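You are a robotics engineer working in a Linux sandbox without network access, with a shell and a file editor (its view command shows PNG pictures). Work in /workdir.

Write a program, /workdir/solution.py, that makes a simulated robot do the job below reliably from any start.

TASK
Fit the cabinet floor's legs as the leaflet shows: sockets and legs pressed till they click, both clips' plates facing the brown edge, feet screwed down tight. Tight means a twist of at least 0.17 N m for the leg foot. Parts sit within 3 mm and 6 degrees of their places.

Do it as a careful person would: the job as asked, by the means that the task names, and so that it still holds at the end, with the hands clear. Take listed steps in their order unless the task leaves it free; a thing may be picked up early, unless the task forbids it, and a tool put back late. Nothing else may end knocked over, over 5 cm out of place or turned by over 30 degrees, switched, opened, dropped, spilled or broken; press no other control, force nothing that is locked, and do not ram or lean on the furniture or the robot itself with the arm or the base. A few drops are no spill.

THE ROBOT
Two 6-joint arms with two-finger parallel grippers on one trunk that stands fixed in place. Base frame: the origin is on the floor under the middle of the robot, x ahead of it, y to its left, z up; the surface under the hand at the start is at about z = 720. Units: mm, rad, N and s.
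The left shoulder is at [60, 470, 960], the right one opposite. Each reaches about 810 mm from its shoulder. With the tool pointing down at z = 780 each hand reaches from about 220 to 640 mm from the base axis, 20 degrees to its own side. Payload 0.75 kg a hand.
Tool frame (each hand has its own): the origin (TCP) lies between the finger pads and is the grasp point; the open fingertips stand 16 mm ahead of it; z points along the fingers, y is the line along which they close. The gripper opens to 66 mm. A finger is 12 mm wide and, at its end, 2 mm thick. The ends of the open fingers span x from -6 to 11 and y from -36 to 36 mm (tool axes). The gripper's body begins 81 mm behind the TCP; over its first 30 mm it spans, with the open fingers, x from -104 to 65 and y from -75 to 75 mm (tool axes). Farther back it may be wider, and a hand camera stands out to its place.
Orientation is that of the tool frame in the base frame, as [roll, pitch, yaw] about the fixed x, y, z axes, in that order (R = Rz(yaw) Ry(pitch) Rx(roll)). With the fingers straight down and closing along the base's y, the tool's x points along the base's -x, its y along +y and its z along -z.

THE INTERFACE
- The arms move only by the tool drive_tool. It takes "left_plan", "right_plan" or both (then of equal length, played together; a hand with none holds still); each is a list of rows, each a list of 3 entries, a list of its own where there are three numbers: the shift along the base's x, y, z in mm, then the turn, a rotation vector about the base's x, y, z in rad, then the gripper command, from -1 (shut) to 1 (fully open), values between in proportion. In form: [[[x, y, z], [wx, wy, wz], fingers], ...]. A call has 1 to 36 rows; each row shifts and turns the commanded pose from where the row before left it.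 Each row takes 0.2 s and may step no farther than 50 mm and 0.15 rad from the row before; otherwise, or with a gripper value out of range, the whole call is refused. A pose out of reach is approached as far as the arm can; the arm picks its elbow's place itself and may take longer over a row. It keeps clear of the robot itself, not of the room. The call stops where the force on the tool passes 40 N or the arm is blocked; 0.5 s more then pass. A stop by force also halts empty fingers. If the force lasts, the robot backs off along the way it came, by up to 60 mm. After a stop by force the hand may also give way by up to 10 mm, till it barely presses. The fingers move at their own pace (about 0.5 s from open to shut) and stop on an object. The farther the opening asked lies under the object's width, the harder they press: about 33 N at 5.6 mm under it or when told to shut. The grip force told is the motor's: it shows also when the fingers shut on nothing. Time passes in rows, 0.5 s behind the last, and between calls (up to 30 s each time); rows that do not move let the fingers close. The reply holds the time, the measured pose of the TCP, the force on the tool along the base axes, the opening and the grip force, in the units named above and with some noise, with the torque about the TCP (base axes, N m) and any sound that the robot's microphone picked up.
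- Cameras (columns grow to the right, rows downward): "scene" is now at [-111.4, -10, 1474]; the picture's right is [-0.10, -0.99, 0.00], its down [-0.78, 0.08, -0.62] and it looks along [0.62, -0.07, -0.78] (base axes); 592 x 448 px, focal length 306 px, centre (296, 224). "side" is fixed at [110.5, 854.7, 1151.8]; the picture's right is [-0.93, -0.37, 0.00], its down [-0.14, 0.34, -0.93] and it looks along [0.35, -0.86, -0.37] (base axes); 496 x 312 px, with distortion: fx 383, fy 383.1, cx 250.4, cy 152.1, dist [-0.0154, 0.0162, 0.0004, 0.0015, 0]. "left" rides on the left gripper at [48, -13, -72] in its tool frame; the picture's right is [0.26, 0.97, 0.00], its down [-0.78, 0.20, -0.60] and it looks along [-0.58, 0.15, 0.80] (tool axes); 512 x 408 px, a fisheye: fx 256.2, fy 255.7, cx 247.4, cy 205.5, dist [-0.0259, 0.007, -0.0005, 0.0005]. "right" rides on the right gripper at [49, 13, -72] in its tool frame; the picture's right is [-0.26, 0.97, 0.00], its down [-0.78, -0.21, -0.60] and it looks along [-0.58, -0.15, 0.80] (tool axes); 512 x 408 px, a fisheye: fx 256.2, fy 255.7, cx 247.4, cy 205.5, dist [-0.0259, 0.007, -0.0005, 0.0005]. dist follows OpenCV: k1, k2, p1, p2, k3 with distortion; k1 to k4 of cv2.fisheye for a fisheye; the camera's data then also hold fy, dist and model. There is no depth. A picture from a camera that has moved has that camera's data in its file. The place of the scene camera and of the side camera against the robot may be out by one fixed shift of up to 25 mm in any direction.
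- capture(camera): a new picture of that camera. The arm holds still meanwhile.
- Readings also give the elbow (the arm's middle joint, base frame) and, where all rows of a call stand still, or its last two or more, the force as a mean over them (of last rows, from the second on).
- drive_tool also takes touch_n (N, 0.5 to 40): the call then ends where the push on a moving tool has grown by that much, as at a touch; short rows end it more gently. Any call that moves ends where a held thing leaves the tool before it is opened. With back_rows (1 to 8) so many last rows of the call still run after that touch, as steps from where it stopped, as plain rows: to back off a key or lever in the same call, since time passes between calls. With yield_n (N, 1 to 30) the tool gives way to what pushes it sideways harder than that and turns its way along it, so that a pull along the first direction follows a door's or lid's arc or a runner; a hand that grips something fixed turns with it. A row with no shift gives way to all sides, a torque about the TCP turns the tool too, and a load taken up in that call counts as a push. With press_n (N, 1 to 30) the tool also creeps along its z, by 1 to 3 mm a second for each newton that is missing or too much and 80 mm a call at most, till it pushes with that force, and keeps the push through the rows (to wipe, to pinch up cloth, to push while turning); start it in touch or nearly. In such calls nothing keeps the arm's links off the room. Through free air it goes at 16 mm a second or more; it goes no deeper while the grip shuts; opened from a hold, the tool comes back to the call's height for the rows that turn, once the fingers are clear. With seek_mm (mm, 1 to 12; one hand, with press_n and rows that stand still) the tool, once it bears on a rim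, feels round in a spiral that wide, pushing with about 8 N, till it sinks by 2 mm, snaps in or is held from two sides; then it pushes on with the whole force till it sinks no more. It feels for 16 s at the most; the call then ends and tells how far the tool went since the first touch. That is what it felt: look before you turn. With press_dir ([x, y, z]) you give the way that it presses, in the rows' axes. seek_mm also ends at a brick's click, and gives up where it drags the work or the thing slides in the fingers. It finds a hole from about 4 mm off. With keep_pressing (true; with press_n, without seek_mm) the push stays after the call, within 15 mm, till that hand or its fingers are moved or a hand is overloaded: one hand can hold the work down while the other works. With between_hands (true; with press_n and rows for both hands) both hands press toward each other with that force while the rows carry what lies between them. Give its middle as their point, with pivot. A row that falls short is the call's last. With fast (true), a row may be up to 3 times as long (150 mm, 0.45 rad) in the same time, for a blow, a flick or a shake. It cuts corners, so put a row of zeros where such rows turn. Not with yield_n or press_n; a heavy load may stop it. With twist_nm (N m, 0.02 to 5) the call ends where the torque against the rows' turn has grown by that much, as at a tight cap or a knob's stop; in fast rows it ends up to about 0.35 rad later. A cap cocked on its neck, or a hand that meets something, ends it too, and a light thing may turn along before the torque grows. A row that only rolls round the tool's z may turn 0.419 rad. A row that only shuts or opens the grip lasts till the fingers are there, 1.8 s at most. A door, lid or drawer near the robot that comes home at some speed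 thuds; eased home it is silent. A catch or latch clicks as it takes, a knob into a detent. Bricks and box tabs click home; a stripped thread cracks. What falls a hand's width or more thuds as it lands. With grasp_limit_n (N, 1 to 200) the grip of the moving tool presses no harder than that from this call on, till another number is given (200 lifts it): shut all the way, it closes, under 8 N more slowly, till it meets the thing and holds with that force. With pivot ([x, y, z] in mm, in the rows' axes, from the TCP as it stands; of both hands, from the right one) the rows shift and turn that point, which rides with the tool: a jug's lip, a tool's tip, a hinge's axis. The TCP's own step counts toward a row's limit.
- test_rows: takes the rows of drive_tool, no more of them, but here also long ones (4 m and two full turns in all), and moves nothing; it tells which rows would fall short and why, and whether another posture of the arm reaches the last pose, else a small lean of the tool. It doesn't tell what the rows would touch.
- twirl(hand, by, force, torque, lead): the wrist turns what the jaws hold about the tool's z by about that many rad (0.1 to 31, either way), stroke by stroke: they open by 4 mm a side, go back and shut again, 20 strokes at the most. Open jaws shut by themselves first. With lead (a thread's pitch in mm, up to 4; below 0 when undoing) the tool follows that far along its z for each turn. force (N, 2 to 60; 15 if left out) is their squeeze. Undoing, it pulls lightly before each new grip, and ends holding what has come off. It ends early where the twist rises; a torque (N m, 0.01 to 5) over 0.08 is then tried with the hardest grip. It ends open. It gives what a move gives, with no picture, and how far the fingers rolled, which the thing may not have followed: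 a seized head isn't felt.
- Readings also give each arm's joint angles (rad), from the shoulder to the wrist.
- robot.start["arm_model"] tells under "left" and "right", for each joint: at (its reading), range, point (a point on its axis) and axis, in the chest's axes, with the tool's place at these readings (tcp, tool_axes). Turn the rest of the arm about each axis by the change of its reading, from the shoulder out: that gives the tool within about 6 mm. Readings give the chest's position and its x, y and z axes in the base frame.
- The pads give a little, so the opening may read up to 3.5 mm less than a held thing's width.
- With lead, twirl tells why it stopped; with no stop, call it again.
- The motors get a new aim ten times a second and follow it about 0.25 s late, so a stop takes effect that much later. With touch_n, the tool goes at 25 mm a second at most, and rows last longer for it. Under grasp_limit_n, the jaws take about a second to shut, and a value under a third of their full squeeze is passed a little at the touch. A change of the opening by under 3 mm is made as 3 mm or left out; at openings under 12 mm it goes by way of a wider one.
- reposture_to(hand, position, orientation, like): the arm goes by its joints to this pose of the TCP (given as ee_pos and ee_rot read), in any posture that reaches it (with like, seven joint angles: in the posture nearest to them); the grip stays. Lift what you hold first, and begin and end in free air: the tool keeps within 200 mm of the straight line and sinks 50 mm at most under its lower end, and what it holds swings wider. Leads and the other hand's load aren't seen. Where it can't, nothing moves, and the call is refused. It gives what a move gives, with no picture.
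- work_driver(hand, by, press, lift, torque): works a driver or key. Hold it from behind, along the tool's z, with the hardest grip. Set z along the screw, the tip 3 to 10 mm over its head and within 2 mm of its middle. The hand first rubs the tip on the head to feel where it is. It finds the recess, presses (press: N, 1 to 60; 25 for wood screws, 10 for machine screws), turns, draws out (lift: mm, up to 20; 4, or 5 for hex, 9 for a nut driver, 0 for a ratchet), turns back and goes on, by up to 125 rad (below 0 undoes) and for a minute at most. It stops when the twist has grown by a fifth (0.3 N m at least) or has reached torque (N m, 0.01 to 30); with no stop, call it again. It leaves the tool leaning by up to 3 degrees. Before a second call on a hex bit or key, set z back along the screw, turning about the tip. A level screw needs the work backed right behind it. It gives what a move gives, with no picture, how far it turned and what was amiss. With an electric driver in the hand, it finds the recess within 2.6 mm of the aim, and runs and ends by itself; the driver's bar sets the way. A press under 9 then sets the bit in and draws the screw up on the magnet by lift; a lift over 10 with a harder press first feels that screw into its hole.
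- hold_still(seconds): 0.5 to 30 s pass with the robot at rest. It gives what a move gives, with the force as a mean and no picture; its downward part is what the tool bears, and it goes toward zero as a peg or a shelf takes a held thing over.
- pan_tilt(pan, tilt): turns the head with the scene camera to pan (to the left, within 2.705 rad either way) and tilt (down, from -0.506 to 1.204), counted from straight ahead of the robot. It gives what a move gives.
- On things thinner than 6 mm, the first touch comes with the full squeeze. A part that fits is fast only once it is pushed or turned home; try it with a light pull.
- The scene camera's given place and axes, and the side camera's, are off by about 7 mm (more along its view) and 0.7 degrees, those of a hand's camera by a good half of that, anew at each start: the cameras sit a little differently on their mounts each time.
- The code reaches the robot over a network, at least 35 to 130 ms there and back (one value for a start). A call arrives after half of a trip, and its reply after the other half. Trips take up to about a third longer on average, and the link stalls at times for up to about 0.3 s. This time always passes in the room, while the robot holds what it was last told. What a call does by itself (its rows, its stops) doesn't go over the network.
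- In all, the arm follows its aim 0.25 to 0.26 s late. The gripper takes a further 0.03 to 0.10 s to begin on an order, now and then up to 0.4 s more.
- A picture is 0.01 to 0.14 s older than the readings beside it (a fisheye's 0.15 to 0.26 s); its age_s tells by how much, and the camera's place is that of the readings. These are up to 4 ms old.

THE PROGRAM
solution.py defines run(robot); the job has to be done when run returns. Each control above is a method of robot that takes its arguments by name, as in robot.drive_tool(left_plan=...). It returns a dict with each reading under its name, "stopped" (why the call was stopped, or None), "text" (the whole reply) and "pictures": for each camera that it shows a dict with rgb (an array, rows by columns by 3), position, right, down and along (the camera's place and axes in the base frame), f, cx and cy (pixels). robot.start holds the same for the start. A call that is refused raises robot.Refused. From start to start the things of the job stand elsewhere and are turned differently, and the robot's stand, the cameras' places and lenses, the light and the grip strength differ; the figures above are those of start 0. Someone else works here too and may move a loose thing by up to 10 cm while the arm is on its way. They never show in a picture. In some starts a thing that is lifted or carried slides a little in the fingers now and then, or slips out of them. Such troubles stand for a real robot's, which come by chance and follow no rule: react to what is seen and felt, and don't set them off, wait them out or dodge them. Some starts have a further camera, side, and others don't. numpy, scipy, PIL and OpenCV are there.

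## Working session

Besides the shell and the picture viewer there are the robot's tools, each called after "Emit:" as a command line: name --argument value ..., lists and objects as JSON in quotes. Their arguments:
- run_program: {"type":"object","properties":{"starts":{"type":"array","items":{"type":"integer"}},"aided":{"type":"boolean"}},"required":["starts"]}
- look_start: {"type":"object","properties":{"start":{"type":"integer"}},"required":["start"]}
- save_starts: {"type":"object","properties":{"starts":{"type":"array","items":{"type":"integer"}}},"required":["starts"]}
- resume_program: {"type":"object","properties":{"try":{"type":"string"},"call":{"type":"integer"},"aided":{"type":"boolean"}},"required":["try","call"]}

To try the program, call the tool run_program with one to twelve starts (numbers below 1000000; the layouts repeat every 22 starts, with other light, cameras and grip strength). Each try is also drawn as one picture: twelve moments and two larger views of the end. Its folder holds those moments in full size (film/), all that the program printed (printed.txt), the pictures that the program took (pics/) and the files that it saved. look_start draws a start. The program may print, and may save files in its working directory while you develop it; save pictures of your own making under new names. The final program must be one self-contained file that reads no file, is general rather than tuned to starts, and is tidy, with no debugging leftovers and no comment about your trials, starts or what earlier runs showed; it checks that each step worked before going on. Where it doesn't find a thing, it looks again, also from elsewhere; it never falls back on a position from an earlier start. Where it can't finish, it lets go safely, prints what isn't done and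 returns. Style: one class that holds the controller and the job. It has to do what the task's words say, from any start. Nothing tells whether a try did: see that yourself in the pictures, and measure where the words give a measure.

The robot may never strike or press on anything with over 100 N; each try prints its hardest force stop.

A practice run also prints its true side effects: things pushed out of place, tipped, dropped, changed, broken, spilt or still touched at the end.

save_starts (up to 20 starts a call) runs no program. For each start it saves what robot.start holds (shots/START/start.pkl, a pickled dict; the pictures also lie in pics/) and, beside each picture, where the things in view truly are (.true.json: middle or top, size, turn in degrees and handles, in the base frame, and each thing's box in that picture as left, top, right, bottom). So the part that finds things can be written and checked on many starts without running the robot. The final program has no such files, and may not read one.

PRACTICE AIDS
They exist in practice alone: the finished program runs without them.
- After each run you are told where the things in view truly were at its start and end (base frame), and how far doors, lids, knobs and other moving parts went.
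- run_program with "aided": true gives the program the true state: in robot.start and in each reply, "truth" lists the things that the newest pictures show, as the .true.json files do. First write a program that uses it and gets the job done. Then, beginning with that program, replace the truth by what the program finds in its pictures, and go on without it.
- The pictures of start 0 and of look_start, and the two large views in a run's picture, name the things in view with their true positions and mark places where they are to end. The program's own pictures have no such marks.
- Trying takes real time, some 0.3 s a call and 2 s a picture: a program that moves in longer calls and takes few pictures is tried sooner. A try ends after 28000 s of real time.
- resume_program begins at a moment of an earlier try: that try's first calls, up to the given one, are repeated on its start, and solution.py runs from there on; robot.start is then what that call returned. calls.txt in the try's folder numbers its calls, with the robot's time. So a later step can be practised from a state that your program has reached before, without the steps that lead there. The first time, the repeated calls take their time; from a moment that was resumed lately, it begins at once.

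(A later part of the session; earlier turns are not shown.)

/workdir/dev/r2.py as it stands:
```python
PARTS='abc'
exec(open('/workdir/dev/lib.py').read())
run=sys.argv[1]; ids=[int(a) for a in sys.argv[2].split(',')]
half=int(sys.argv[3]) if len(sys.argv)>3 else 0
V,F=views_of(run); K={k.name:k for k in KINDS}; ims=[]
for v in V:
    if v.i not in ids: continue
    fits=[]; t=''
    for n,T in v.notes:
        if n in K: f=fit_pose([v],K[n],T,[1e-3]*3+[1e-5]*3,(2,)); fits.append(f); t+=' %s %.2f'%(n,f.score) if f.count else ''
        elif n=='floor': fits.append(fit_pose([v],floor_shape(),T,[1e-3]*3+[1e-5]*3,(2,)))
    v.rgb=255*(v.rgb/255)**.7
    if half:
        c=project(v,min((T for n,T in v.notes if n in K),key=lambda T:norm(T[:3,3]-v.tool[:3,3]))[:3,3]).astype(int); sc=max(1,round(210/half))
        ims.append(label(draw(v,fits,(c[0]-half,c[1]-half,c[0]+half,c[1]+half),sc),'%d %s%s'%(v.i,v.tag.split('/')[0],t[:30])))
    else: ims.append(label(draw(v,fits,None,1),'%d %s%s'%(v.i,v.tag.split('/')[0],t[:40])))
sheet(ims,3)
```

```bash
cd /workdir; cat runs/017_start1/out.txt | cut -c1-190 | head -330
```

```text
[33]   search
[67]   searched short 0
[67] setup True [469.55  37.35 749.93] socket(-136 278 0 t4 h-1 q1.8 k0.0) socket(31 239 -1 t24 h-153 q2.1 k0.0) leg(-160 365 6 t74 h-91 q1.8 k0.8) foot(-77 363 -4 t3 h-0 q2.2 k0.0) clip(-12
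[67] == socket 3  real 157 
[67]   next 1.5s right cost 1.4 socket(68 -326 -2 t1 h0 q1.6 k0.0) lean 20 op 60 -> goal [  68. -140.    7.] tilt 0 tool head 44 lean 20
[76]   pick True score 0.69 [-1.74  1.57  1.5   1.04  0.58 -0.  ] 40.3
[76] == socket 3  real 174 held
[77]   hold 0.81 [-2.44 -0.24  1.52  0.81  1.5  -0.32]
[80]   pegs spin 78.6 doubt 1.6 merit 9.2 rival -2.4 score 0.65 True [ 2.  -0.7 -0.7]
[82]   pegs spin 2.2 doubt 1.4 merit 9.0 rival -1.7 score 0.66 True [ 1.9 -0.8 -1.1]
[84]   pegs spin -1.0 doubt 1.1 merit 7.9 rival -1.7 score 0.70 True [ 1.9 -1.1 -1.4]
[85]   insert head -36 lean 22 strain 1.4
[88]   hold 0.72 [-0.01 -0.01 -0.02  0.17 -0.14 -0.06]
[88]   floor 0.93 39 [ 0.2   0.43 -0.55] [0.06 0.05 0.07] 
[95]   settle 3.2 in 7
[99]   push 4 [0.07 0.73 7.16] F [3.3 3.5 8.5] 
[99]   inserted 3.4
[101]   push 6 [0.23 0.65 6.57] F [ 0.5 -1.9 11.1] 
[102]   push 11 [ 0.49 -0.01  3.3 ] F [ 4.4  3.2 10.9] 
[103]   push 16 [-0.07 -0.06  0.61] F [ 3.6  3.2 19.5] snap
[104]   push 0 [-0.15 -0.09  0.71] F [0.8 1.1 3.8] 
[107]   floor 0.90 163 [ 0.22 -0.15 -0.59] [ 0.07 -0.07 -0.01] 
[107]   inspect 0.84 [-0.28  0.16  0.91  0.56 -0.32  0.  ]
[107] == socket 1  real 257 
[107]   next 0.8s right cost 0.2 socket(1 -471 -12 t0 h-0 q1.6 k0.0) lean 0 op 60 -> goal [ -68. -140.    7.] tilt 0 tool head -241 lean 0
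[116]   pick True score 0.69 [ 1.29 -0.34 -0.52 -2.54  0.29 -0.  ] 40.0
[116] == socket 1  real 273 held
[117]   hold 0.74 [-0.77 -0.25 -0.69 -0.08 -0.58  0.  ]
[120]   pegs spin -87.7 doubt 2.3 merit 10.5 rival -1.3 score 0.59 True [ 1.4 -1.2 -0.9]
[122]   pegs spin 0.6 doubt 1.1 merit 10.0 rival -2.7 score 0.63 True [ 1.1 -1.6 -1.7]
[123]   insert head 26 lean 1 strain 0.0
[126]   hold 0.75 [-0.14  0.05  0.28  0.29  0.83 -0.  ]
[126]   floor 0.90 122 [-0.21 -0.21  0.35] [-0.3  -0.26  0.07] 
[131]   settle 0.6 in 5
[135]   push 4 [ 1.92  1.48 11.12] F [-0.6 -0.7 10.6] 
[136]   push 0 [0.33 0.74 9.57] F [-0.1 -1.5  3.1] 
[138]   hold 0.74 [ 0.18  0.01  0.06  0.09 -0.25  0.  ]
[138]   floor 0.90 111 [-1.1  -0.55 -0.01] [-0.47 -0.48 -0.08] 
[140]   hold 0.75 [-0.01 -0.01  0.01  0.05  0.02  0.  ]
[140]   floor 0.90 109 [-1.68 -1.17  0.34] [-0.55 -0.41 -0.22] 
[142]   hold 0.74 [-0.02 -0.01  0.01  0.16  0.    0.  ]
[142]   floor 0.90 113 [-1.74 -0.82 -0.02] [-0.34 -0.39 -0.15] 
[147]   settle 0.7 in 5
[151]   push 4 [ 1.75  2.07 11.43] F [ 0.6 -0.1 12.7] 
[152]   push 0 [ 1.7   2.09 11.45] F [0.1 0.9 7.5] 
[154]   hold 0.74 [ 0.02  0.01 -0.09 -0.06 -0.01  0.  ]
[154]   floor 0.89 110 [-2.66 -1.22  0.3 ] [-0.4  -0.35 -0.27] MOVED
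[156]   hold 0.75 [ 0.   -0.01 -0.03 -0.14 -0.18 -0.  ]
[156]   floor 0.89 109 [ 0.13 -0.14  0.85] [-0.42 -0.29 -0.05] 
[158]   hold 0.74 [-0.03 -0.01  0.03  0.07  0.05  0.  ]
[158]   floor 0.89 121 [0.02 0.06 0.52] [-0.28 -0.23 -0.01] 
[164]   settle 0.6 in 6
[168]   push 4 [ 0.68  1.81 10.79] F [-2.9 -3.2 12.1] 
[169]   push 0 [ 0.83  1.87 10.9 ] F [-1.3 -2.8  4.6] 
[171]   hold 0.74 [-0.01  0.05 -0.08 -0.11  0.73  0.  ]
[171]   floor 0.90 110 [-1.35 -0.29  0.2 ] [-0.35 -0.33 -0.3 ] 
[173]   hold 0.74 [-0.02 -0.    0.02  0.   -0.01  0.  ]
[173]   floor 0.89 120 [-1.49 -0.16  0.61] [-0.35 -0.2  -0.34] 
[180]   settle 0.7 in 7
[183]   inserted 3.2
[185]   push 6 [0.04 0.41 5.81] F [ 1.4 -0.5  9.8] 
[186]   push 11 [-0.14 -0.13  2.51] F [ 3.   1.1 12.2] 
[187]   push 16 [ 0.69 -0.09 -0.28] F [ 2.7  1.  18.2] snap
[188]   push 0 [ 0.69 -0.09 -0.28] F [ 0.1 -1.1  1.7] 
[191]   floor 0.94 240 [-0.98  0.06  1.15] [-0.11 -0.17 -0.52] 
[191]   inspect 0.77 [ 0.22  0.   -0.3   0.23  0.05  0.  ]
[191] == socket 2  real 462 
[191]   next 1.7s left cost 0.6 socket(-135 279 0 t4 h-1 q1.8 k0.0) lean 0 op 60 -> goal [ 68. 140.   7.] tilt 0 tool head -181 lean 0
[201]   pick True score 0.61 [ 1.15  1.4   1.73 -2.17  0.37 -0.11] 39.7
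[201] == socket 2  real 485 held
[202]   hold 0.68 [ 0.19 -0.06  1.97  0.24  0.64 -0.  ]
[205]   pegs spin 57.6 doubt 4.3 merit 8.4 rival 5.6 score 0.60 True [-0.4  0.9 -1.3]
[207]   pegs spin 0.6 doubt 1.0 merit 9.7 rival -1.9 score 0.81 True [-0.1  1.2 -1.3]
[208]   insert head -59 lean 1 strain 0.4
[211]   hold 0.78 [-0.02  0.08 -0.05  0.47 -0.   -0.01]
[211]   floor 0.94 51 [ 0.34 -1.43 -0.19] [ 0.1   0.05 -0.35] 
[216]   settle 0.7 in 5
[220]   push 4 [ 0.46 -0.26  7.09] F [-0.7  1.1  6.4] 
[220]   inserted 3.5
[222]   push 6 [ 0.56 -0.24  5.99] F [-4.2  2.7 12.5] 
[223]   push 11 [ 0.51 -0.07  4.35] F [-1.2  0.4 21.2] 
[224]   push 16 [ 0.62 -0.07  1.1 ] F [-2.1  0.4 20.5] snap
[225]   push 0 [ 0.62 -0.36  0.81] F [-4.5  2.5  6.1] 
[228]   floor 0.93 180 [ 0.8  -1.84  0.2 ] [ 0.2   0.01 -0.46] 
[228]   inspect 0.81 [ 0.05 -0.12  0.12  0.34 -0.07 -0.01]
[228] == socket 0  real 565 
[228]   next 0.7s left cost 0.2 socket(32 240 -1 t24 h-153 q2.1 k0.0) lean 10 op 60 -> goal [-68. 140.   7.] tilt 0 tool head -16 lean 10
[234]   pick True score 0.72 [0.54 0.06 0.84 0.21 0.06 0.1 ] 40.3
[234] == socket 0  real 576 held
[235]   hold 0.77 [ 0.16  0.03  0.57 -0.22  0.15  0.04]
[238]   pegs spin -4.8 doubt 3.1 merit 9.7 rival 7.0 score 0.81 True [-0.6  0.4  0.1]
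[240]   pegs spin -3.7 doubt 1.0 merit 10.0 rival -2.1 score 0.60 True [-0.2  1.1 -1.4]
[241]   insert head -8 lean 10 strain 0.0
[244]   hold 0.76 [ 0.    0.   -0.02  0.03  0.25 -0.01]
[244]   floor 0.95 124 [ 0.39 -1.    1.69] [ 0.31  0.36 -0.35] 
[247]   settle 0.5 in 3
[251]   push 4 [ 2.16 -2.53  9.48] F [-1.3  1.2 11.4] 
[252]   push 0 [ 2.08 -2.62  9.46] F [-0.9  0.5  3.5] 
[254]   hold 0.77 [ 0.14 -0.04 -0.46  0.22  0.12 -0.04]
[254]   floor 0.95 123 [ 0.54 -0.88  1.28] [ 0.4   0.24 -0.44] 
[256]   hold 0.76 [-0.01  0.02  0.01  0.19 -0.   -0.04]
[256]   floor 0.96 125 [ 0.66 -1.03  1.51] [ 0.38  0.33 -0.42] 
[258]   hold 0.76 [ 0.   -0.    0.   -0.01  0.03  0.  ]
[258]   floor 0.96 124 [ 0.52 -0.73  1.51] [ 0.46  0.25 -0.44] 
[260]   settle 0.6 in 2
[264]   push 4 [1.2  0.17 8.85] F [-1.8  0.5  9.5] 
[265]   push 0 [1.1  0.02 8.91] F [-1.1  0.3  0.1] 
[267]   hold 0.78 [-0.01  0.05 -0.36 -0.34 -0.33  0.06]
[267]   floor 0.95 121 [ 0.26 -1.01  1.53] [ 0.52  0.2  -0.43] 
[269]   hold 0.77 [-0.01  0.01  0.01 -0.07  0.01  0.01]
[269]   floor 0.95 123 [ 0.55 -0.91  1.32] [ 0.36  0.28 -0.41] 
[276]   settle 2.4 in 7
[280]   push 4 [0.85 1.04 8.9 ] F [-2.8  2.6 15. ] 
[281]   push 0 [0.68 0.91 8.95] F [-0.9  3.2  7. ] 
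[283]   hold 0.76 [ 0.29  0.13 -0.36 -0.63  1.73  0.13]
[283]   floor 0.95 122 [-0.68 -0.92  1.53] [ 0.5   0.25 -0.27] 
[285]   hold 0.75 [-0.02 -0.02  0.05 -0.33 -0.05  0.07]
[285]   floor 0.95 125 [-0.49 -1.12  1.49] [ 0.44  0.3  -0.21] 
[292]   settle 2.4 in 7
[296]   push 4 [1.89 0.27 8.75] F [-2.3  0.1 11. ] 
[297]   push 0 [1.81 0.15 8.76] F [-2.  -0.1  4.5] 
[299]   hold 0.74 [-0.16 -0.04 -0.07  0.14 -1.52 -0.02]
[299]   floor 0.95 122 [-0.86 -0.79  1.55] [ 0.53  0.21 -0.27] 
[301]   hold 0.76 [-0.02  0.    0.02 -0.05 -0.04  0.01]
[301]   floor 0.95 124 [-1.05 -1.13  1.56] [ 0.36  0.33 -0.18] 
[308]   settle 1.6 in 7
[312]   push 4 [ 1.82 -1.24  9.87] F [ 0.1 -0.2  9.5] 
[313]   push 0 [ 1.36 -1.4   9.69] F [0.4 0.  0.7] 
[315]   hold 0.77 [-0.09 -0.03 -0.05  0.26 -2.31 -0.04]
[315]   floor 0.95 122 [-0.87 -0.86  1.5 ] [ 0.3   0.27 -0.2 ] 
[317]   hold 0.76 [-0.02  0.01  0.03  0.05 -0.09 -0.01]
[317]   floor 0.95 124 [-0.81 -0.98  1.54] [ 0.28  0.3  -0.15] 
[318]   settle 0.6 in 1
[322]   push 4 [ 0.19 -1.14  9.74] F [-3.7  2.2 16.3] 
[323]   push 0 [ 0.58 -1.46  9.64] F [-4.3  2.6  6.4] 
[324]   inserted None
[324]   put left cost 0.0 held lean 8 op 0 -> goal [-65.  40.  17.] tilt 0 tool head 24 lean 8
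[326]   hold 0.76 [ 0.03 -0.03 -0.13  0.16 -0.15 -0.02]
[333] == socket 0  real 815 
[333]   next 0.6s left cost 0.0 socket(-64 38 17 t0 h31 q1.7 k1.0) lean 0 op 60 -> goal [-68. 140.   7.] tilt 0 tool head 59 lean 0
[342]   pick True score 0.83 [ 0.05 -0.   -0.11 -0.26  0.39  0.  ] 40.0
[342] == socket 0  real 827 held
[343]   hold 0.75 [-0.16  0.04  1.33 -0.51  0.49  0.  ]
[346]   pegs spin -3.7 doubt 2.3 merit 10.2 rival 4.1 score 0.56 True [-0.5  0.7 -0.7]
[348]   pegs spin 0.6 doubt 1.1 merit 9.4 rival -3.3 score 0.80 True [-0.1  0.4 -0.3]
[349]   insert head 62 lean 1 strain 0.0
[352]   hold 0.76 [ 0.13  0.01 -0.09  0.2  -0.19 -0.  ]
[352]   floor 0.91 33 [-0.17 -0.41  0.23] [-0.21  0.13 -0.35] 
[359]   settle 1.6 in 7
[362]   inserted 4.2
[364]   push 6 [ 0.05 -0.27  5.74] F [-0.9 -1.2 11.4] 
[365]   push 11 [ 0.06 -0.19  4.56] F [-0.6  0.8 14.5] 
[366]   push 16 [0.13 0.25 0.97] F [ 2.2 -2.2 15.1] snap
[367]   push 0 [-0.02 -0.04  0.74] F [0.  0.9 3.3] 
[370]   floor 0.95 163 [-0.23 -0.52  0.46] [-0.45  0.29 -0.41] 
[370]   inspect 0.82 [-0.01 -0.01  0.15  0.47 -0.24 -0.  ]
[370] == leg 3  real 903 
[370]   next 0.6s right cost 1.1 leg(-170 -421 -9 t83 h-11 q1.9 k1.6) lean 45 op 50 -> goal [  68. -140.   43.] tilt 0 tool head -1 lean 45
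[373]   stock ~leg(-171 -414 -11 t78 h5 q1.6 k2.6)
[373]   pick False score 0.57 [-0.98  6.84 -0.63 -3.03 -6.52 15.23] 49.9
[373] == leg 3  real 911 
[373]   next 0.7s right cost 1.8 leg(-171 -414 -9 t76 h5 q1.6 k2.6) lean 60 op 50 -> goal [  68. -140.   43.] tilt 0 tool head 74 lean 60
[379]   pick True score 0.56 [ 1.47 -0.2   2.24  0.23 -1.76 -0.48] 30.4
[379] == leg 3  real 923 held
[379]   insert head 74 lean 60 strain 0.0
[382]   hold 0.39 [-0.53  0.09 -2.   -0.7  -1.72  1.14]
[382]   floor 0.83 204 [-3.06 -0.02 -1.01] [-0.1   0.27 -0.25] MOVED
[384]   hold 0.32 [ 2.67 -0.19 -2.73  0.1   5.42 -0.22]
[384]   floor 0.82 213 [-0.01 -0.67 -0.94] [-0.13  0.17 -0.11] 
[386]   hold 0.36 [-3.06  0.17  3.16 -0.18 -6.01  0.31]
[386]   floor 0.81 196 [ 0.45  0.78 -1.32] [-0.05  0.34  0.04] 
[388]   hold 0.30 [ 1.12 -0.06 -1.58  0.32 10.87 -0.57]
[388]   floor 0.82 214 [ 0.25 -0.47 -0.81] [-0.    0.14 -0.05] 
[395]   settle 2.3 in 7
[399]   push 4 [ 1.54  0.81 17.77] F [-1.5 -0.7  8.7] 
[400]   push 0 [ 1.57  0.91 17.86] F [-2.6 -2.6  4.9] 
[402]   hold 0.38 [ 0.71  0.02 -0.18 -0.11 -8.56  0.2 ]
[402]   floor 0.79 214 [-0.12  0.18 -1.44] [0.04 0.24 0.09] 
[404]   hold 0.41 [ 4.56 -0.43 -5.23 -0.24 -2.57  0.38]
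[404]   floor 0.81 202 [ 0.57 -0.4  -1.43] [-0.08  0.28  0.04] 
[406]   hold 0.37 [-6.45  0.49  6.97  0.02  0.29 -0.03]
[406]   floor 0.82 195 [ 0.49  0.36 -1.37] [-0.04  0.29  0.06] 
[408]   hold 0.36 [ 5.84 -0.46 -6.3  -0.07 -1.33  0.11]
[408]   floor 0.83 202 [ 0.31  0.46 -1.33] [-0.03  0.33  0.05] 
[415]   settle 0.9 in 7
[419]   push 4 [ 2.24  0.54 18.46] F [-1.5 -1.  12.5] 
[420]   push 0 [ 2.32  0.74 18.59] F [-2.2 -1.3  4.3] 
[422]   hold 0.30 [-1.28  0.11  1.84  0.43  9.17 -0.68]
[422]   floor 0.84 192 [-0.05 -0.38 -0.97] [-0.06  0.13  0.01] 
[424]   hold 0.35 [ 4.09 -0.32 -4.21  0.14  2.29 -0.34]
[424]   floor 0.80 197 [-0.33  0.12 -0.9 ] [-0.07  0.25  0.02] 
[426]   hold 0.35 [ -8.31   0.71   8.28  -0.29 -11.66   0.57]
[426]   floor 0.82 195 [ 0.44  0.77 -1.3 ] [-0.09  0.32  0.03] 
[428]   hold 0.31 [ 1.21 -0.17 -0.98 -0.04  3.18  0.06]
[428]   floor 0.84 210 [ 0.07 -0.48 -0.89] [-0.08  0.06 -0.14] 
[435]   settle 0.9 in 7
[438]   inserted 2.9
[440]   push 6 [-0.27  2.42  0.45] F [3.4 1.9 7.4] 
[441]   push 11 [0.03 2.44 0.15] F [ 0.  -0.1 15.4] 
[442]   push 16 [-0.04  1.86  0.05] F [-1.1  0.  20.2] 
[443]   push 21 [-0.41  0.27 -0.75] F [-2.6 -1.3 27.4] snap
[444]   push 0 [-0.71  0.29 -0.54] F [-0.2 -1.2  1.4] 
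[447]   floor 0.80 370 [ 0.27  0.22 -1.37] [-0.05  0.22  0.2 ] 
[447]   inspect 0.38 [ 0.05 -0.18  0.11 -0.04 -0.17  0.  ]
[447] == leg 1  real 1046 
[447]   next 0.2s right cost 4.4 leg(84 -486 -15 t92 h-14 q2.4 k0.7) lean 70 op 50 -> goal [ -68. -140.   43.] tilt 0 tool head -256 lean 70
[454]   pick True score 0.77 [-1.05  0.12 -0.15 -0.89 -3.18 -0.66] 30.2
[454] == leg 1  real 1056 held
[454]   insert head -256 lean 70 strain 0.0
[457]   hold 0.71 [ 0.35 -0.19 -0.9  -0.04  1.42  0.1 ]
[457]   floor 0.86 199 [ 0.18 -1.24 -0.57] [-0.22  0.33  0.17] 
[464]   settle 1.2 in 7
[467]   inserted 3.9
[469]   push 6 [ 0.09 -0.25  1.49] F [1.2 1.7 6.3] 
[470]   push 11 [-0.21 -0.33  1.19] F [ 2.1  1.6 12.1] 
[471]   push 16 [-0.3  -0.43  1.08] F [ 3.9  5.  18. ] 
[472]   push 21 [-0.39 -0.06  0.24] F [ 7.   7.8 20.7] snap
[473]   push 0 [-0.39 -0.06  0.34] F [ 1.5  2.4 -2.1] 
[476]   floor 0.83 379 [ 0.19 -0.76 -0.79] [-0.28  0.18  0.18] 
[476]   inspect 0.57 [ 0.04 -0.21 -0.08 -0.33 -0.11  0.  ]
[476] == leg 2  real 1098 
[476]   next 0.7s left cost 0.5 leg(-159 365 6 t74 h-91 q1.8 k2.8) lean 35 op 50 -> goal [ 68. 140.  43.] tilt 0 tool head -61 lean 35
[479]   stock ~leg(-156 368 -4 t91 h-87 q2.0 k2.8)
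[479]   pick False score 0.68 [  2.24   2.87 -10.13  16.92   0.31   3.08] 49.9
[479] == leg 2  real 1108 
[479]   next 0.7s left cost 1.3 leg(-156 368 -4 t91 h-87 q2.0 k2.8) lean 55 op 50 -> goal [ 68. 140.  43.] tilt 0 tool head 14 lean 55
[488]   pick True score 0.66 [ 0.07 -0.62  1.13 -1.25 -0.03  0.08] 30.4
[488] == leg 2  real 1122 held
[488]   insert head 14 lean 55 strain 0.0
[491]   hold 0.64 [ 0.81 -0.39 -0.55  0.94 -0.15 -1.34]
[491]   floor 0.93 84 [ 0.23 -1.29 -0.09] [ 0.17  0.33 -0.04] 
[494]   settle 0.5 in 3
[497]   inserted 5.1
[499]   push 6 [-0.43  1.    1.77] F [ 1.6 -0.6  3.6] 
[500]   push 11 [-0.44  1.17  1.52] F [ 2.9 -2.6 11.9] 
[501]   push 16 [-0.52  1.41  1.4 ] F [ 3.6 -1.4 17.6] 
[502]   push 21 [-0.93  1.54  1.08] F [ 5.1 -3.8 21.6] 
[503]   push 26 [-0.91  1.62  0.38] F [ 8.2 -4.4 24.7] snap
[504]   push 0 [-1.3   0.79 -0.04] F [ 2.4 -2.  -0.8] 
[507]   floor 0.87 215 [ 0.27 -0.09 -0.54] [ 0.13  0.1  -0.01] 
[507]   inspect 0.49 [-0.18 -0.04  0.07  0.04 -0.21 -0.  ]
[507] == leg 0  real 1162 
[507]   next 0.2s left cost 1.9 leg(97 461 -8 t75 h-57 q1.9 k1.3) lean 60 op 50 -> goal [-68. 140.  43.] tilt 0 tool head -106 lean 60
[516]   pick True score 0.78 [-0.32  0.46  0.14  0.66  0.84  1.42] 30.4
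[516] == leg 0  real 1173 held
[516]   insert head -106 lean 60 strain 0.0
[519]   hold 0.42 [-1.72 -0.19  0.13  0.01  6.2  -0.02]
[519]   floor 0.80 318 [ 1.32 -0.23  0.37] [0.09 0.16 0.23] 
[521]   hold 0.43 [ 0.66  0.02 -0.08  0.   -1.23 -0.01]
[521]   floor 0.76 324 [ 1.6  -0.28  0.43] [0.02 0.2  0.1 ] 
[526]   settle 0.7 in 5
[529]   inserted 5.2
[531]   push 6 [-0.91 -0.31  2.61] F [ 1.4 -1.7  3.5] 
[532]   push 11 [-0.94  0.1   1.63] F [-0.9  0.5 15.3] 
[533]   push 16 [-1.46 -0.66  0.76] F [ 3.  -3.5 20.6] snap
[534]   push 0 [-1.21 -1.01  0.66] F [-0.3 -1.4 -3.9] 
[537]   floor 0.78 447 [ 1.16 -0.53 -0.16] [-0.05 -0.01  0.22] 
[537]   inspect 0.30 None
[537] == clip 1  real 1210 
[537]   next 0.2s right cost 0.2 clip(-31 -227 -10 t8 h109 q2.2 k0.0) lean 10 op 59 -> goal [ -68. -140.   32.] tilt 0 tool head -1 lean 10
[540]   stock -clip(-31 -227 -10 t8 h109 q1.0 k0.0) +clip(22 -230 -11 t2 h114 q2.4 k0.0)
[540]   pick False score 0.71 [0. 0. 0. 0. 0. 0.] 58.9
[540] == clip 1  real 1219 
[540]   next 0.2s right cost 0.1 clip(22 -230 -11 t2 h114 q2.4 k0.0) lean 0 op 59 -> goal [ -68. -140.   32.] tilt 0 tool head -1 lean 0
[542]   stock ~clip(33 -232 -7 t3 h116 q2.3 k0.0)
[548]   pick True score 0.64 [10.74 -2.44  4.08 -0.87  2.67  1.22] 38.9
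[548] == clip 1  real 1228 held
[548]   insert head -1 lean 0 strain 0.0
[551]   hold 0.67 [-1.12 -0.32  3.41  1.78 -2.35 -0.54]
[551]   floor 0.84 187 [ 0.45 -1.59 -0.15] [-0.16  0.17  0.1 ] 
[553]   hold 0.72 [ 0.    0.02  0.09  0.89 -0.02  0.03]
[553]   floor 0.83 177 [ 0.9  -1.13  0.95] [-0.12  0.2   0.2 ] 
[560]   settle 1.3 in 7
[564]   push 4 [ 1.11  0.72 54.07] F [-2.  -1.2  9.9] 
[565]   push 0 [-0.13 -0.59 50.58] F [-1.9 -1.5 -1.1] 
[567]   hold 0.69 [0.02 0.12 0.04 0.1  0.26 0.13]
[567]   floor 0.84 185 [ 0.45 -1.59  0.93] [-0.05  0.25  0.08] 
[569]   hold 0.71 [-0.05 -0.1   0.12  0.5  -0.21  0.05]
[569]   floor 0.82 180 [ 0.73 -1.12  0.88] [-0.14  0.24  0.17] 
[576]   settle 1.0 in 7
[579]   inserted 5.0
[587]   floor 0.73 410 [ 0.88 -1.41  0.23] [-0.17  0.1   0.14] 
[587]   inspect 0.58 [ 0.67  0.02  1.1  -0.51 -1.9  -0.14]
[587] == clip 0  real 1299 
[587]   next 0.1s left cost 0.9 clip(-125 456 -17 t15 h73 q2.5 k0.0) lean 0 op 59 -> goal [-68. 140.  32.] tilt 0 tool head -196 lean 0
[590]   stock +leg(-202 307 7 t16 h-136 q0.7 k0.0)
[595]   pick True score 0.70 [-0.84 -3.25 -0.5  -1.45  2.09  0.28] 40.0
[595] == clip 0  real 1325 held
[595]   insert head -196 lean 0 strain 0.0
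[599]   hold 0.69 [-0.16 -0.03 -1.93  0.35  0.35  0.47]
[599]   floor 0.71 207 [ 0.62 -0.43 -0.34] [-0.44  0.13  0.25] 
[606]   settle 1.1 in 7
[610]   push 4 [ 2.12 -0.96 54.49] F [ 0.9  0.  12.7] 
[611]   push 0 [ 1.97 -0.94 54.15] F [1.5 0.1 9.2] 
[613]   hold 0.75 [ 0.16 -0.02 -0.37  0.26 -6.66  1.1 ]
[613]   floor 0.70 191 [ 0.09 -0.26 -0.53] [-0.45  0.58  0.44] 
[615]   hold 0.74 [-0.19  0.02  0.33  0.31 -0.64  0.36]
[615]   floor 0.69 231 [-0.51 -0.09 -0.83] [-0.58 -0.12  0.44] 
[618]   settle 0.7 in 3
[621]   inserted 4.7
[629]   floor 0.71 361 [-0.8  -0.29 -0.3 ] [-0.52 -0.13  0.45] 
[629]   inspect 0.39 [-0.07  0.08 -1.14  0.3  -1.13  0.43]
[629] == foot 3  real 1443 
[629]   examine leg(-202 307 7 t16 h-136 q0.7 k0.0) 0
[631]   stock -leg(-202 307 7 t16 h-136 q0.7 k0.0)
[631]   -> leg(-202 307 7 t16 h-136 q0.7 k0.0)
[631]   next 1.9s right cost 0.1 foot(-32 -307 -4 t4 h1 q2.3 k0.0) lean 20 op 66 -> goal [  68. -140.   81.] tilt 0 tool head 14 lean 20
[639]   pick True score 0.84 [-0.65  0.84  1.03  3.04 -0.73 -0.03] 48.1
[639] == foot 3  real 1474 held
[639]   insert head 14 lean 20 strain 0.0
[642]   hold 0.74 [-0.48 -0.26  0.38  0.65 -1.34 -0.22]
[642]   floor 0.79 204 [ 0.65  0.51 -0.25] [-0.02 -0.15  0.47] 
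[649]   settle 1.9 in 7
[652]   inserted 3.6
[652] == foot 3  real 1513 held
[657]   floor 0.80 578 [ 0.77  0.29 -0.08] [-0.06 -0.14  0.12] 
[657]   foot 0.80 height 10.1 (expected 10.0) [ 0.01 -0.08]
[662]   stroke 150 of 150 lean 15 [0.6  0.4  0.36] F [-3.4 -3.9 -0.4] Mz 0.06 op 48.4 
[669]   stroke 149 of 150 lean 15 [0.86 0.02 3.28] F [-5.9 -4.9  1.6] Mz 0.06 op 48.1 
[672]   floor 0.77 559 [ 1.25  0.28 -0.72] [-0.08  0.    0.15] 
[672]   foot 0.80 height 8.1 (expected 7.6) [ 0.5  -0.55]
[675]   stroke 150 of 150 lean 15 [-0.29 -0.7  -0.77] F [-5.3 -5.5 -0.4] Mz 0.08 op 48.7 
[680]   stroke 150 of 150 lean 15 [ 0.35 -1.57 -1.42] F [-5.  -5.1  1.3] Mz 0.05 op 48.4 
[683]   floor 0.75 556 [ 0.68  0.33 -0.65] [0.07 0.   0.12] 
[683]   foot 0.78 height 5.9 (expected 5.6) [ 0.05 -0.89]
[686]   stroke 150 of 150 lean 15 [-0.04 -1.32 -0.41] F [-4.1 -5.4  0.4] Mz 0.02 op 48.4 
[691]   stroke 149 of 150 lean 15 [-0.11 -1.29 -0.33] F [-4.8 -5.3  1.3] Mz 0.08 op 48.7 
[694]   floor 0.74 558 [ 0.71  0.26 -0.64] [-0.01  0.01  0.08] 
[694]   foot 0.78 height 3.5 (expected 3.4) [-0.6  -1.21]
[697]   stroke 150 of 150 lean 15 [ 0.45 -1.91 -2.  ] F [-4.3 -3.8  0.6] Mz 0.05 op 48.4 
```

View /workdir/runs/017_start1/film.png

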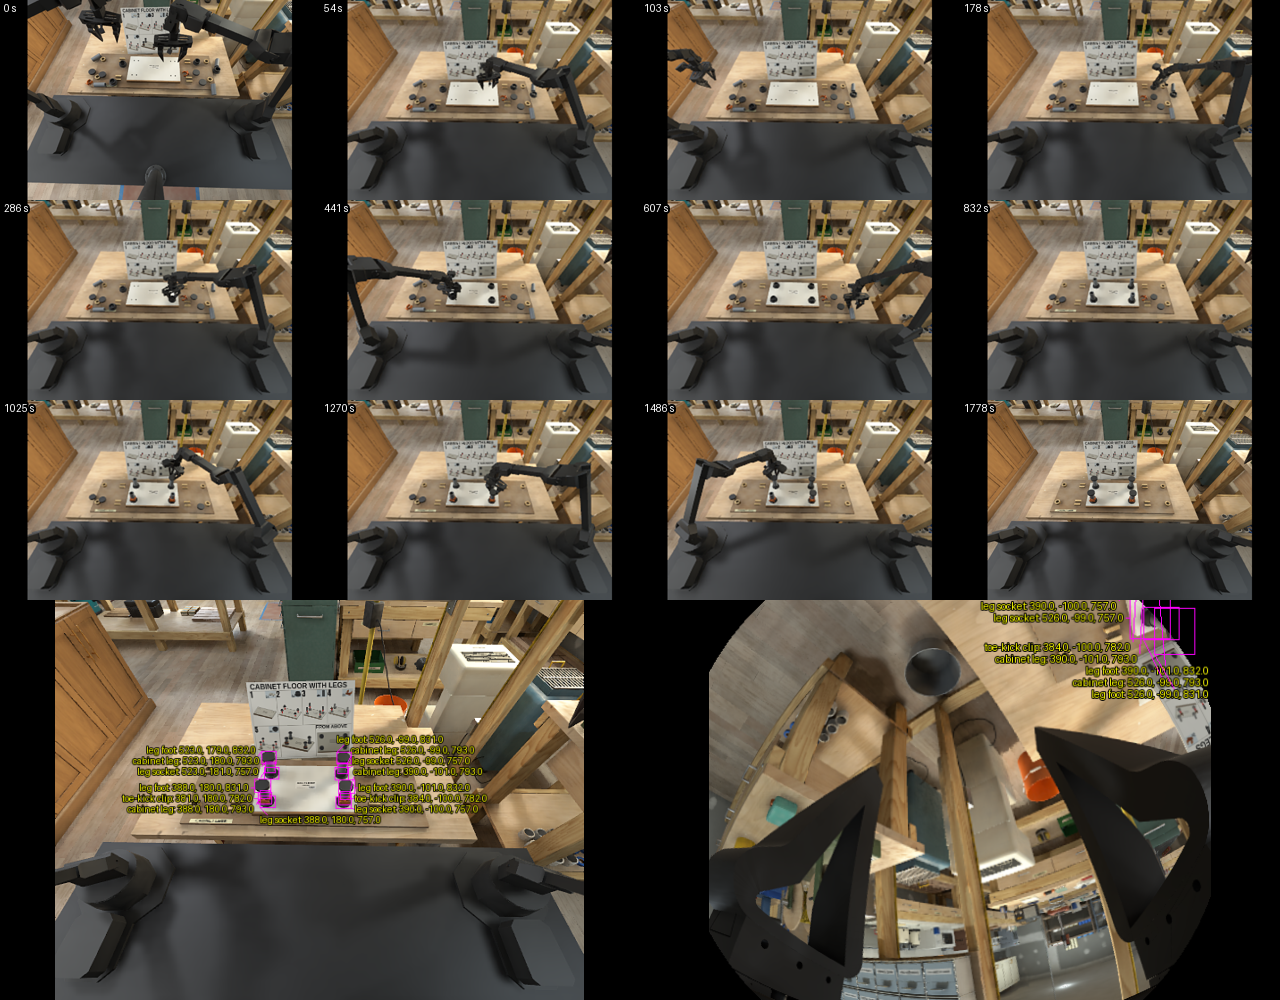

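```bash
cd /workdir; python3 dev/r2.py 017_start1 382,404,426,457,491,519; sed -n 330,420p runs/017_start1/out.txt | cut -c1-170
```

```text
[697]   stroke 150 of 150 lean 15 [ 0.45 -1.91 -2.  ] F [-4.3 -3.8  0.6] Mz 0.05 op 48.4 
[703]   stroke 150 of 150 lean 15 [-0.6  -0.54 -0.97] F [-4.9 -5.8  0.1] Mz 0.03 op 48.4 
[706]   floor 0.74 554 [ 0.59  0.24 -1.13] [ 0.09 -0.11  0.12] 
[706]   foot 0.80 height 1.2 (expected 1.0) [-0.25 -0.82]
[711]   stroke 51 of 150 lean 15 [-0.34  1.25  1.86] F [-0.9  0.4 -2. ] Mz -0.12 op 48.7 STOP
[714]   floor 0.78 556 [ 0.59  0.38 -1.02] [ 0.26 -0.41  0.03] 
[714]   foot 0.81 height 0.5 (expected 0.8) [-0.33  0.1 ]
[719]   stroke 9 of 150 lean 15 [-0.63  0.6   3.09] F [-0.8 -1.7  0.7] Mz -0.07 op 48.7 STOP
[723]   floor 0.81 576 [ 0.29 -0.02 -0.96] [ 0.04 -0.24 -0.06] 
[723]   foot 0.84 height 0.0 (expected 0.4) [-0.1  0.1]
[723] == foot 1  real 1948 
[723]   next 1.0s right cost 0.0 foot(-116 -343 -4 t5 h1 q1.8 k0.0) lean 0 op 66 -> goal [ -68. -140.   81.] tilt 0 tool head -226 lean 0
[729]   pick True score 0.87 [ 0.72  0.63 -0.34 -1.16 -7.66  0.08] 48.4
[729] == foot 1  real 1964 held
[729]   insert head -46 lean 0 strain 0.0
[732]   hold 0.67 [-0.2  -0.08 -1.64 -0.68  2.35  0.01]
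[732]   floor 0.80 176 [-0.19 -0.6   0.42] [ 0.15  0.79 -0.08] 
[737]   settle 0.6 in 5
[740]   inserted 4.3
[740] == foot 1  real 1983 held
[745]   floor 0.80 321 [ 1.09 -0.23  0.13] [0.35 0.09 0.29] 
[745]   foot 0.73 height 10.2 (expected 10.0) [ 0.11 -0.18]
[750]   stroke 180 of 180 lean 0 [ 0.16  0.37 -0.58] F [2.6 2.  0.8] Mz 0.05 op 48.7 
[755]   stroke 180 of 180 lean 0 [ 0.21  1.58 -1.43] F [2.  1.6 0.1] Mz 0.03 op 48.7 
[758]   floor 0.77 308 [ 1.47 -0.36  1.4 ] [-0.05  0.38  0.11] 
[758]   foot 0.68 height 6.8 (expected 7.2) [-0.31  0.37]
[763]   stroke 179 of 180 lean 0 [-0.81  1.62 -3.01] F [1.  2.  0.4] Mz 0.03 op 48.7 
[768]   stroke 180 of 180 lean 0 [-1.67 -0.16 -1.44] F [2.3 3.4 0.5] Mz 0.07 op 48.7 
[771]   floor 0.77 298 [ 0.71 -0.42  1.31] [0.28 0.48 0.06] 
[771]   foot 0.73 height 4.1 (expected 3.9) [ 0.09 -0.16]
[776]   stroke 179 of 180 lean 0 [-0.35 -1.67 -0.21] F [ 0.3  1.9 -0.2] Mz 0.07 op 48.7 
[781]   stroke 180 of 180 lean 0 [-0.52  1.02 -1.1 ] F [ 1.9  2.6 -0.2] Mz 0.07 op 48.7 
[784]   floor 0.79 336 [ 0.79 -0.09  1.2 ] [0.04 0.54 0.02] 
[784]   foot 0.74 height 1.1 (expected 1.1) [0.09 0.11]
[789]   stroke 40 of 180 lean 0 [-1.02 -0.99 -1.98] F [-1.5  0.4  2.3] Mz -0.11 op 48.7 STOP
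[792]   floor 0.79 310 [ 0.25 -0.04  1.44] [-0.12  0.2  -0.01] 
[792]   foot 0.72 height 0.8 (expected 0.7) [-0.05  0.07]
[798]   stroke 180 of 180 lean 0 [-0.51 -0.2   0.19] F [2.8 2.1 1.2] Mz 0.01 op 48.4 
[801]   floor 0.73 285 [ 0.75 -0.33  0.72] [0.85 0.73 0.23] 
[801]   foot 0.69 height 0.3 (expected 0.0) [ 0.19 -0.31]
[805]   stroke 42 of 180 lean 0 [ 0.07  0.27 -0.24] F [1.1 1.5 0.9] Mz -0.05 op 48.1 STOP
[808]   floor 0.70 333 [ 0.32 -0.34 -0.89] [ 0.38 -0.1   0.23] 
[808]   foot 0.67 height 1.5 (expected 0.0) [ 1.58 -1.23]
[813]   stroke 0 of 180 lean 0 [0.08 1.04 0.83] F [ 1.   0.5 -1. ] Mz 0.06 op 48.4 STOP
[817]   floor 0.78 308 [ 1.84 -0.35 -1.17] [0.98 0.44 0.47] 
[817]   foot 0.76 height 1.6 (expected 1.5) [ 0.02 -0.1 ]
[817] == foot 2  real 2404 
[817]   next 1.6s left cost 0.0 foot(-76 364 -4 t3 h0 q2.2 k0.0) lean 10 op 66 -> goal [ 68. 140.  81.] tilt 0 tool head -46 lean 10
[825]   pick True score 0.76 [-0.05  0.99  1.6   1.92 -1.86  0.04] 48.4
[825] == foot 2  real 2422 held
[825]   insert head -46 lean 10 strain 0.0
[828]   hold 0.62 [-0.26 -0.07 -0.77 -0.34 -0.26  0.06]
[828]   floor 0.67 136 [-1.23  0.03 -0.1 ] [0.05 0.19 0.15] 
[835]   settle 1.6 in 7
[838]   inserted 3.4
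[838] == foot 2  real 2444 held
[843]   floor 0.72 295 [-0.97 -0.83  0.31] [-0.41  0.04 -0.1 ] 
[843]   foot 0.77 height 10.3 (expected 10.0) [-0.04 -0.24]
[848]   stroke 180 of 180 lean 0 [-1.44 -0.46  1.26] F [-1.1 -0.4  0.1] Mz 0.06 op 48.1 
[854]   stroke 179 of 180 lean 0 [-2.03  0.42 -0.69] F [ 0.8 -0.6  0. ] Mz 0.04 op 48.1 
[857]   floor 0.73 286 [-2.71  0.14  0.04] [-0.18 -0.04  0.22] 
[857]   foot 0.75 height 7.5 (expected 7.3) [-0.05 -0.17]
[860]   stroke 179 of 180 lean 0 [-0.2   0.89 -0.8 ] F [ 3.4 -0.9  0.7] Mz 0.02 op 48.1 
[865]   stroke 180 of 180 lean 0 [-2.84 -0.84 -0.55] F [-2.  -0.2  0. ] Mz 0.08 op 48.1 
[868]   floor 0.69 275 [-5.31  1.01  0.68] [ 0.71 -0.4   0.64] MOVED
[868]   foot 0.76 height 4.6 (expected 4.5) [-0.08 -0.1 ]
[871]   stroke 179 of 180 lean 0 [ 1.18  1.69 -2.06] F [ 6.  -2.9  0.3] Mz 0.08 op 48.1 
[878]   stroke 179 of 180 lean 0 [-0.54  0.06  1.13] F [ 0.  -0.3  3. ] Mz 0.08 op 48.1 
[881]   floor 0.66 276 [-0.26  0.24  0.2 ] [ 0.94 -0.57  0.15] 
[881]   foot 0.77 height 1.7 (expected 1.6) [-0.04 -0.16]
[887]   stroke 178 of 180 lean 0 [0.18 1.72 0.37] F [-0.6  0.6 -1.8] Mz 0.18 op 48.4 
[894]   stroke 14 of 180 lean 0 [ 1.38 -0.56  1.22] F [-3.3  0.7 -3.4] Mz -0.03 op 48.4 STOP
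[897]   floor 0.61 279 [-0.4   0.16  0.25] [0.95 0.14 0.05] 
[897]   foot 0.71 height 0.3 (expected 0.1) [-0.01 -0.19]
[902]   stroke 6 of 180 lean 0 [-1.49  1.09 -3.02] F [-2.2  0.6 -0.3] Mz 0.06 op 48.7 STOP
[906]   floor 0.68 277 [-1.26  0.82  0.05] [ 1.06 -0.51  0.32] 
[906]   foot 0.70 height 0.3 (expected 0.3) [-0.11 -0.26]
[906] == foot 0  real 2827 
[906]   next 0.6s left cost 0.0 foot(-37 455 -15 t4 h-0 q2.3 k0.0) lean 0 op 66 -> goal [-68. 140.  81.] tilt 0 tool head -76 lean 0
[914]   pick True score 0.89 [ 0.65 -1.22 -0.67 -8.78 -3.94  0.35] 47.8
[914] == foot 0  real 2848 held
[914]   insert head -46 lean 0 strain 0.0
[917]   hold 0.87 [ 0.85  0.11 -0.16 -0.81  6.3   0.09]
[917]   floor 0.71 352 [-1.18  1.48 -0.85] [-0.1  -0.22  0.38] 
[919]   hold 0.84 [ 0.12  0.05 -0.11 -0.16  0.2   0.02]
[919]   floor 0.71 376 [-1.27  1.38 -0.82] [-0.11 -0.21  0.36] 
[926]   settle 0.7 in 7
[930]   push 4 [ 1.17 -0.07 11.41] F [ 0.1 -0.4  7.9] 
[930]   inserted 2.6
[930] == foot 0  real 2903 held
[935]   floor 0.73 267 [-0.7   1.52  0.15] [ 0.09 -0.01  0.13] 
```

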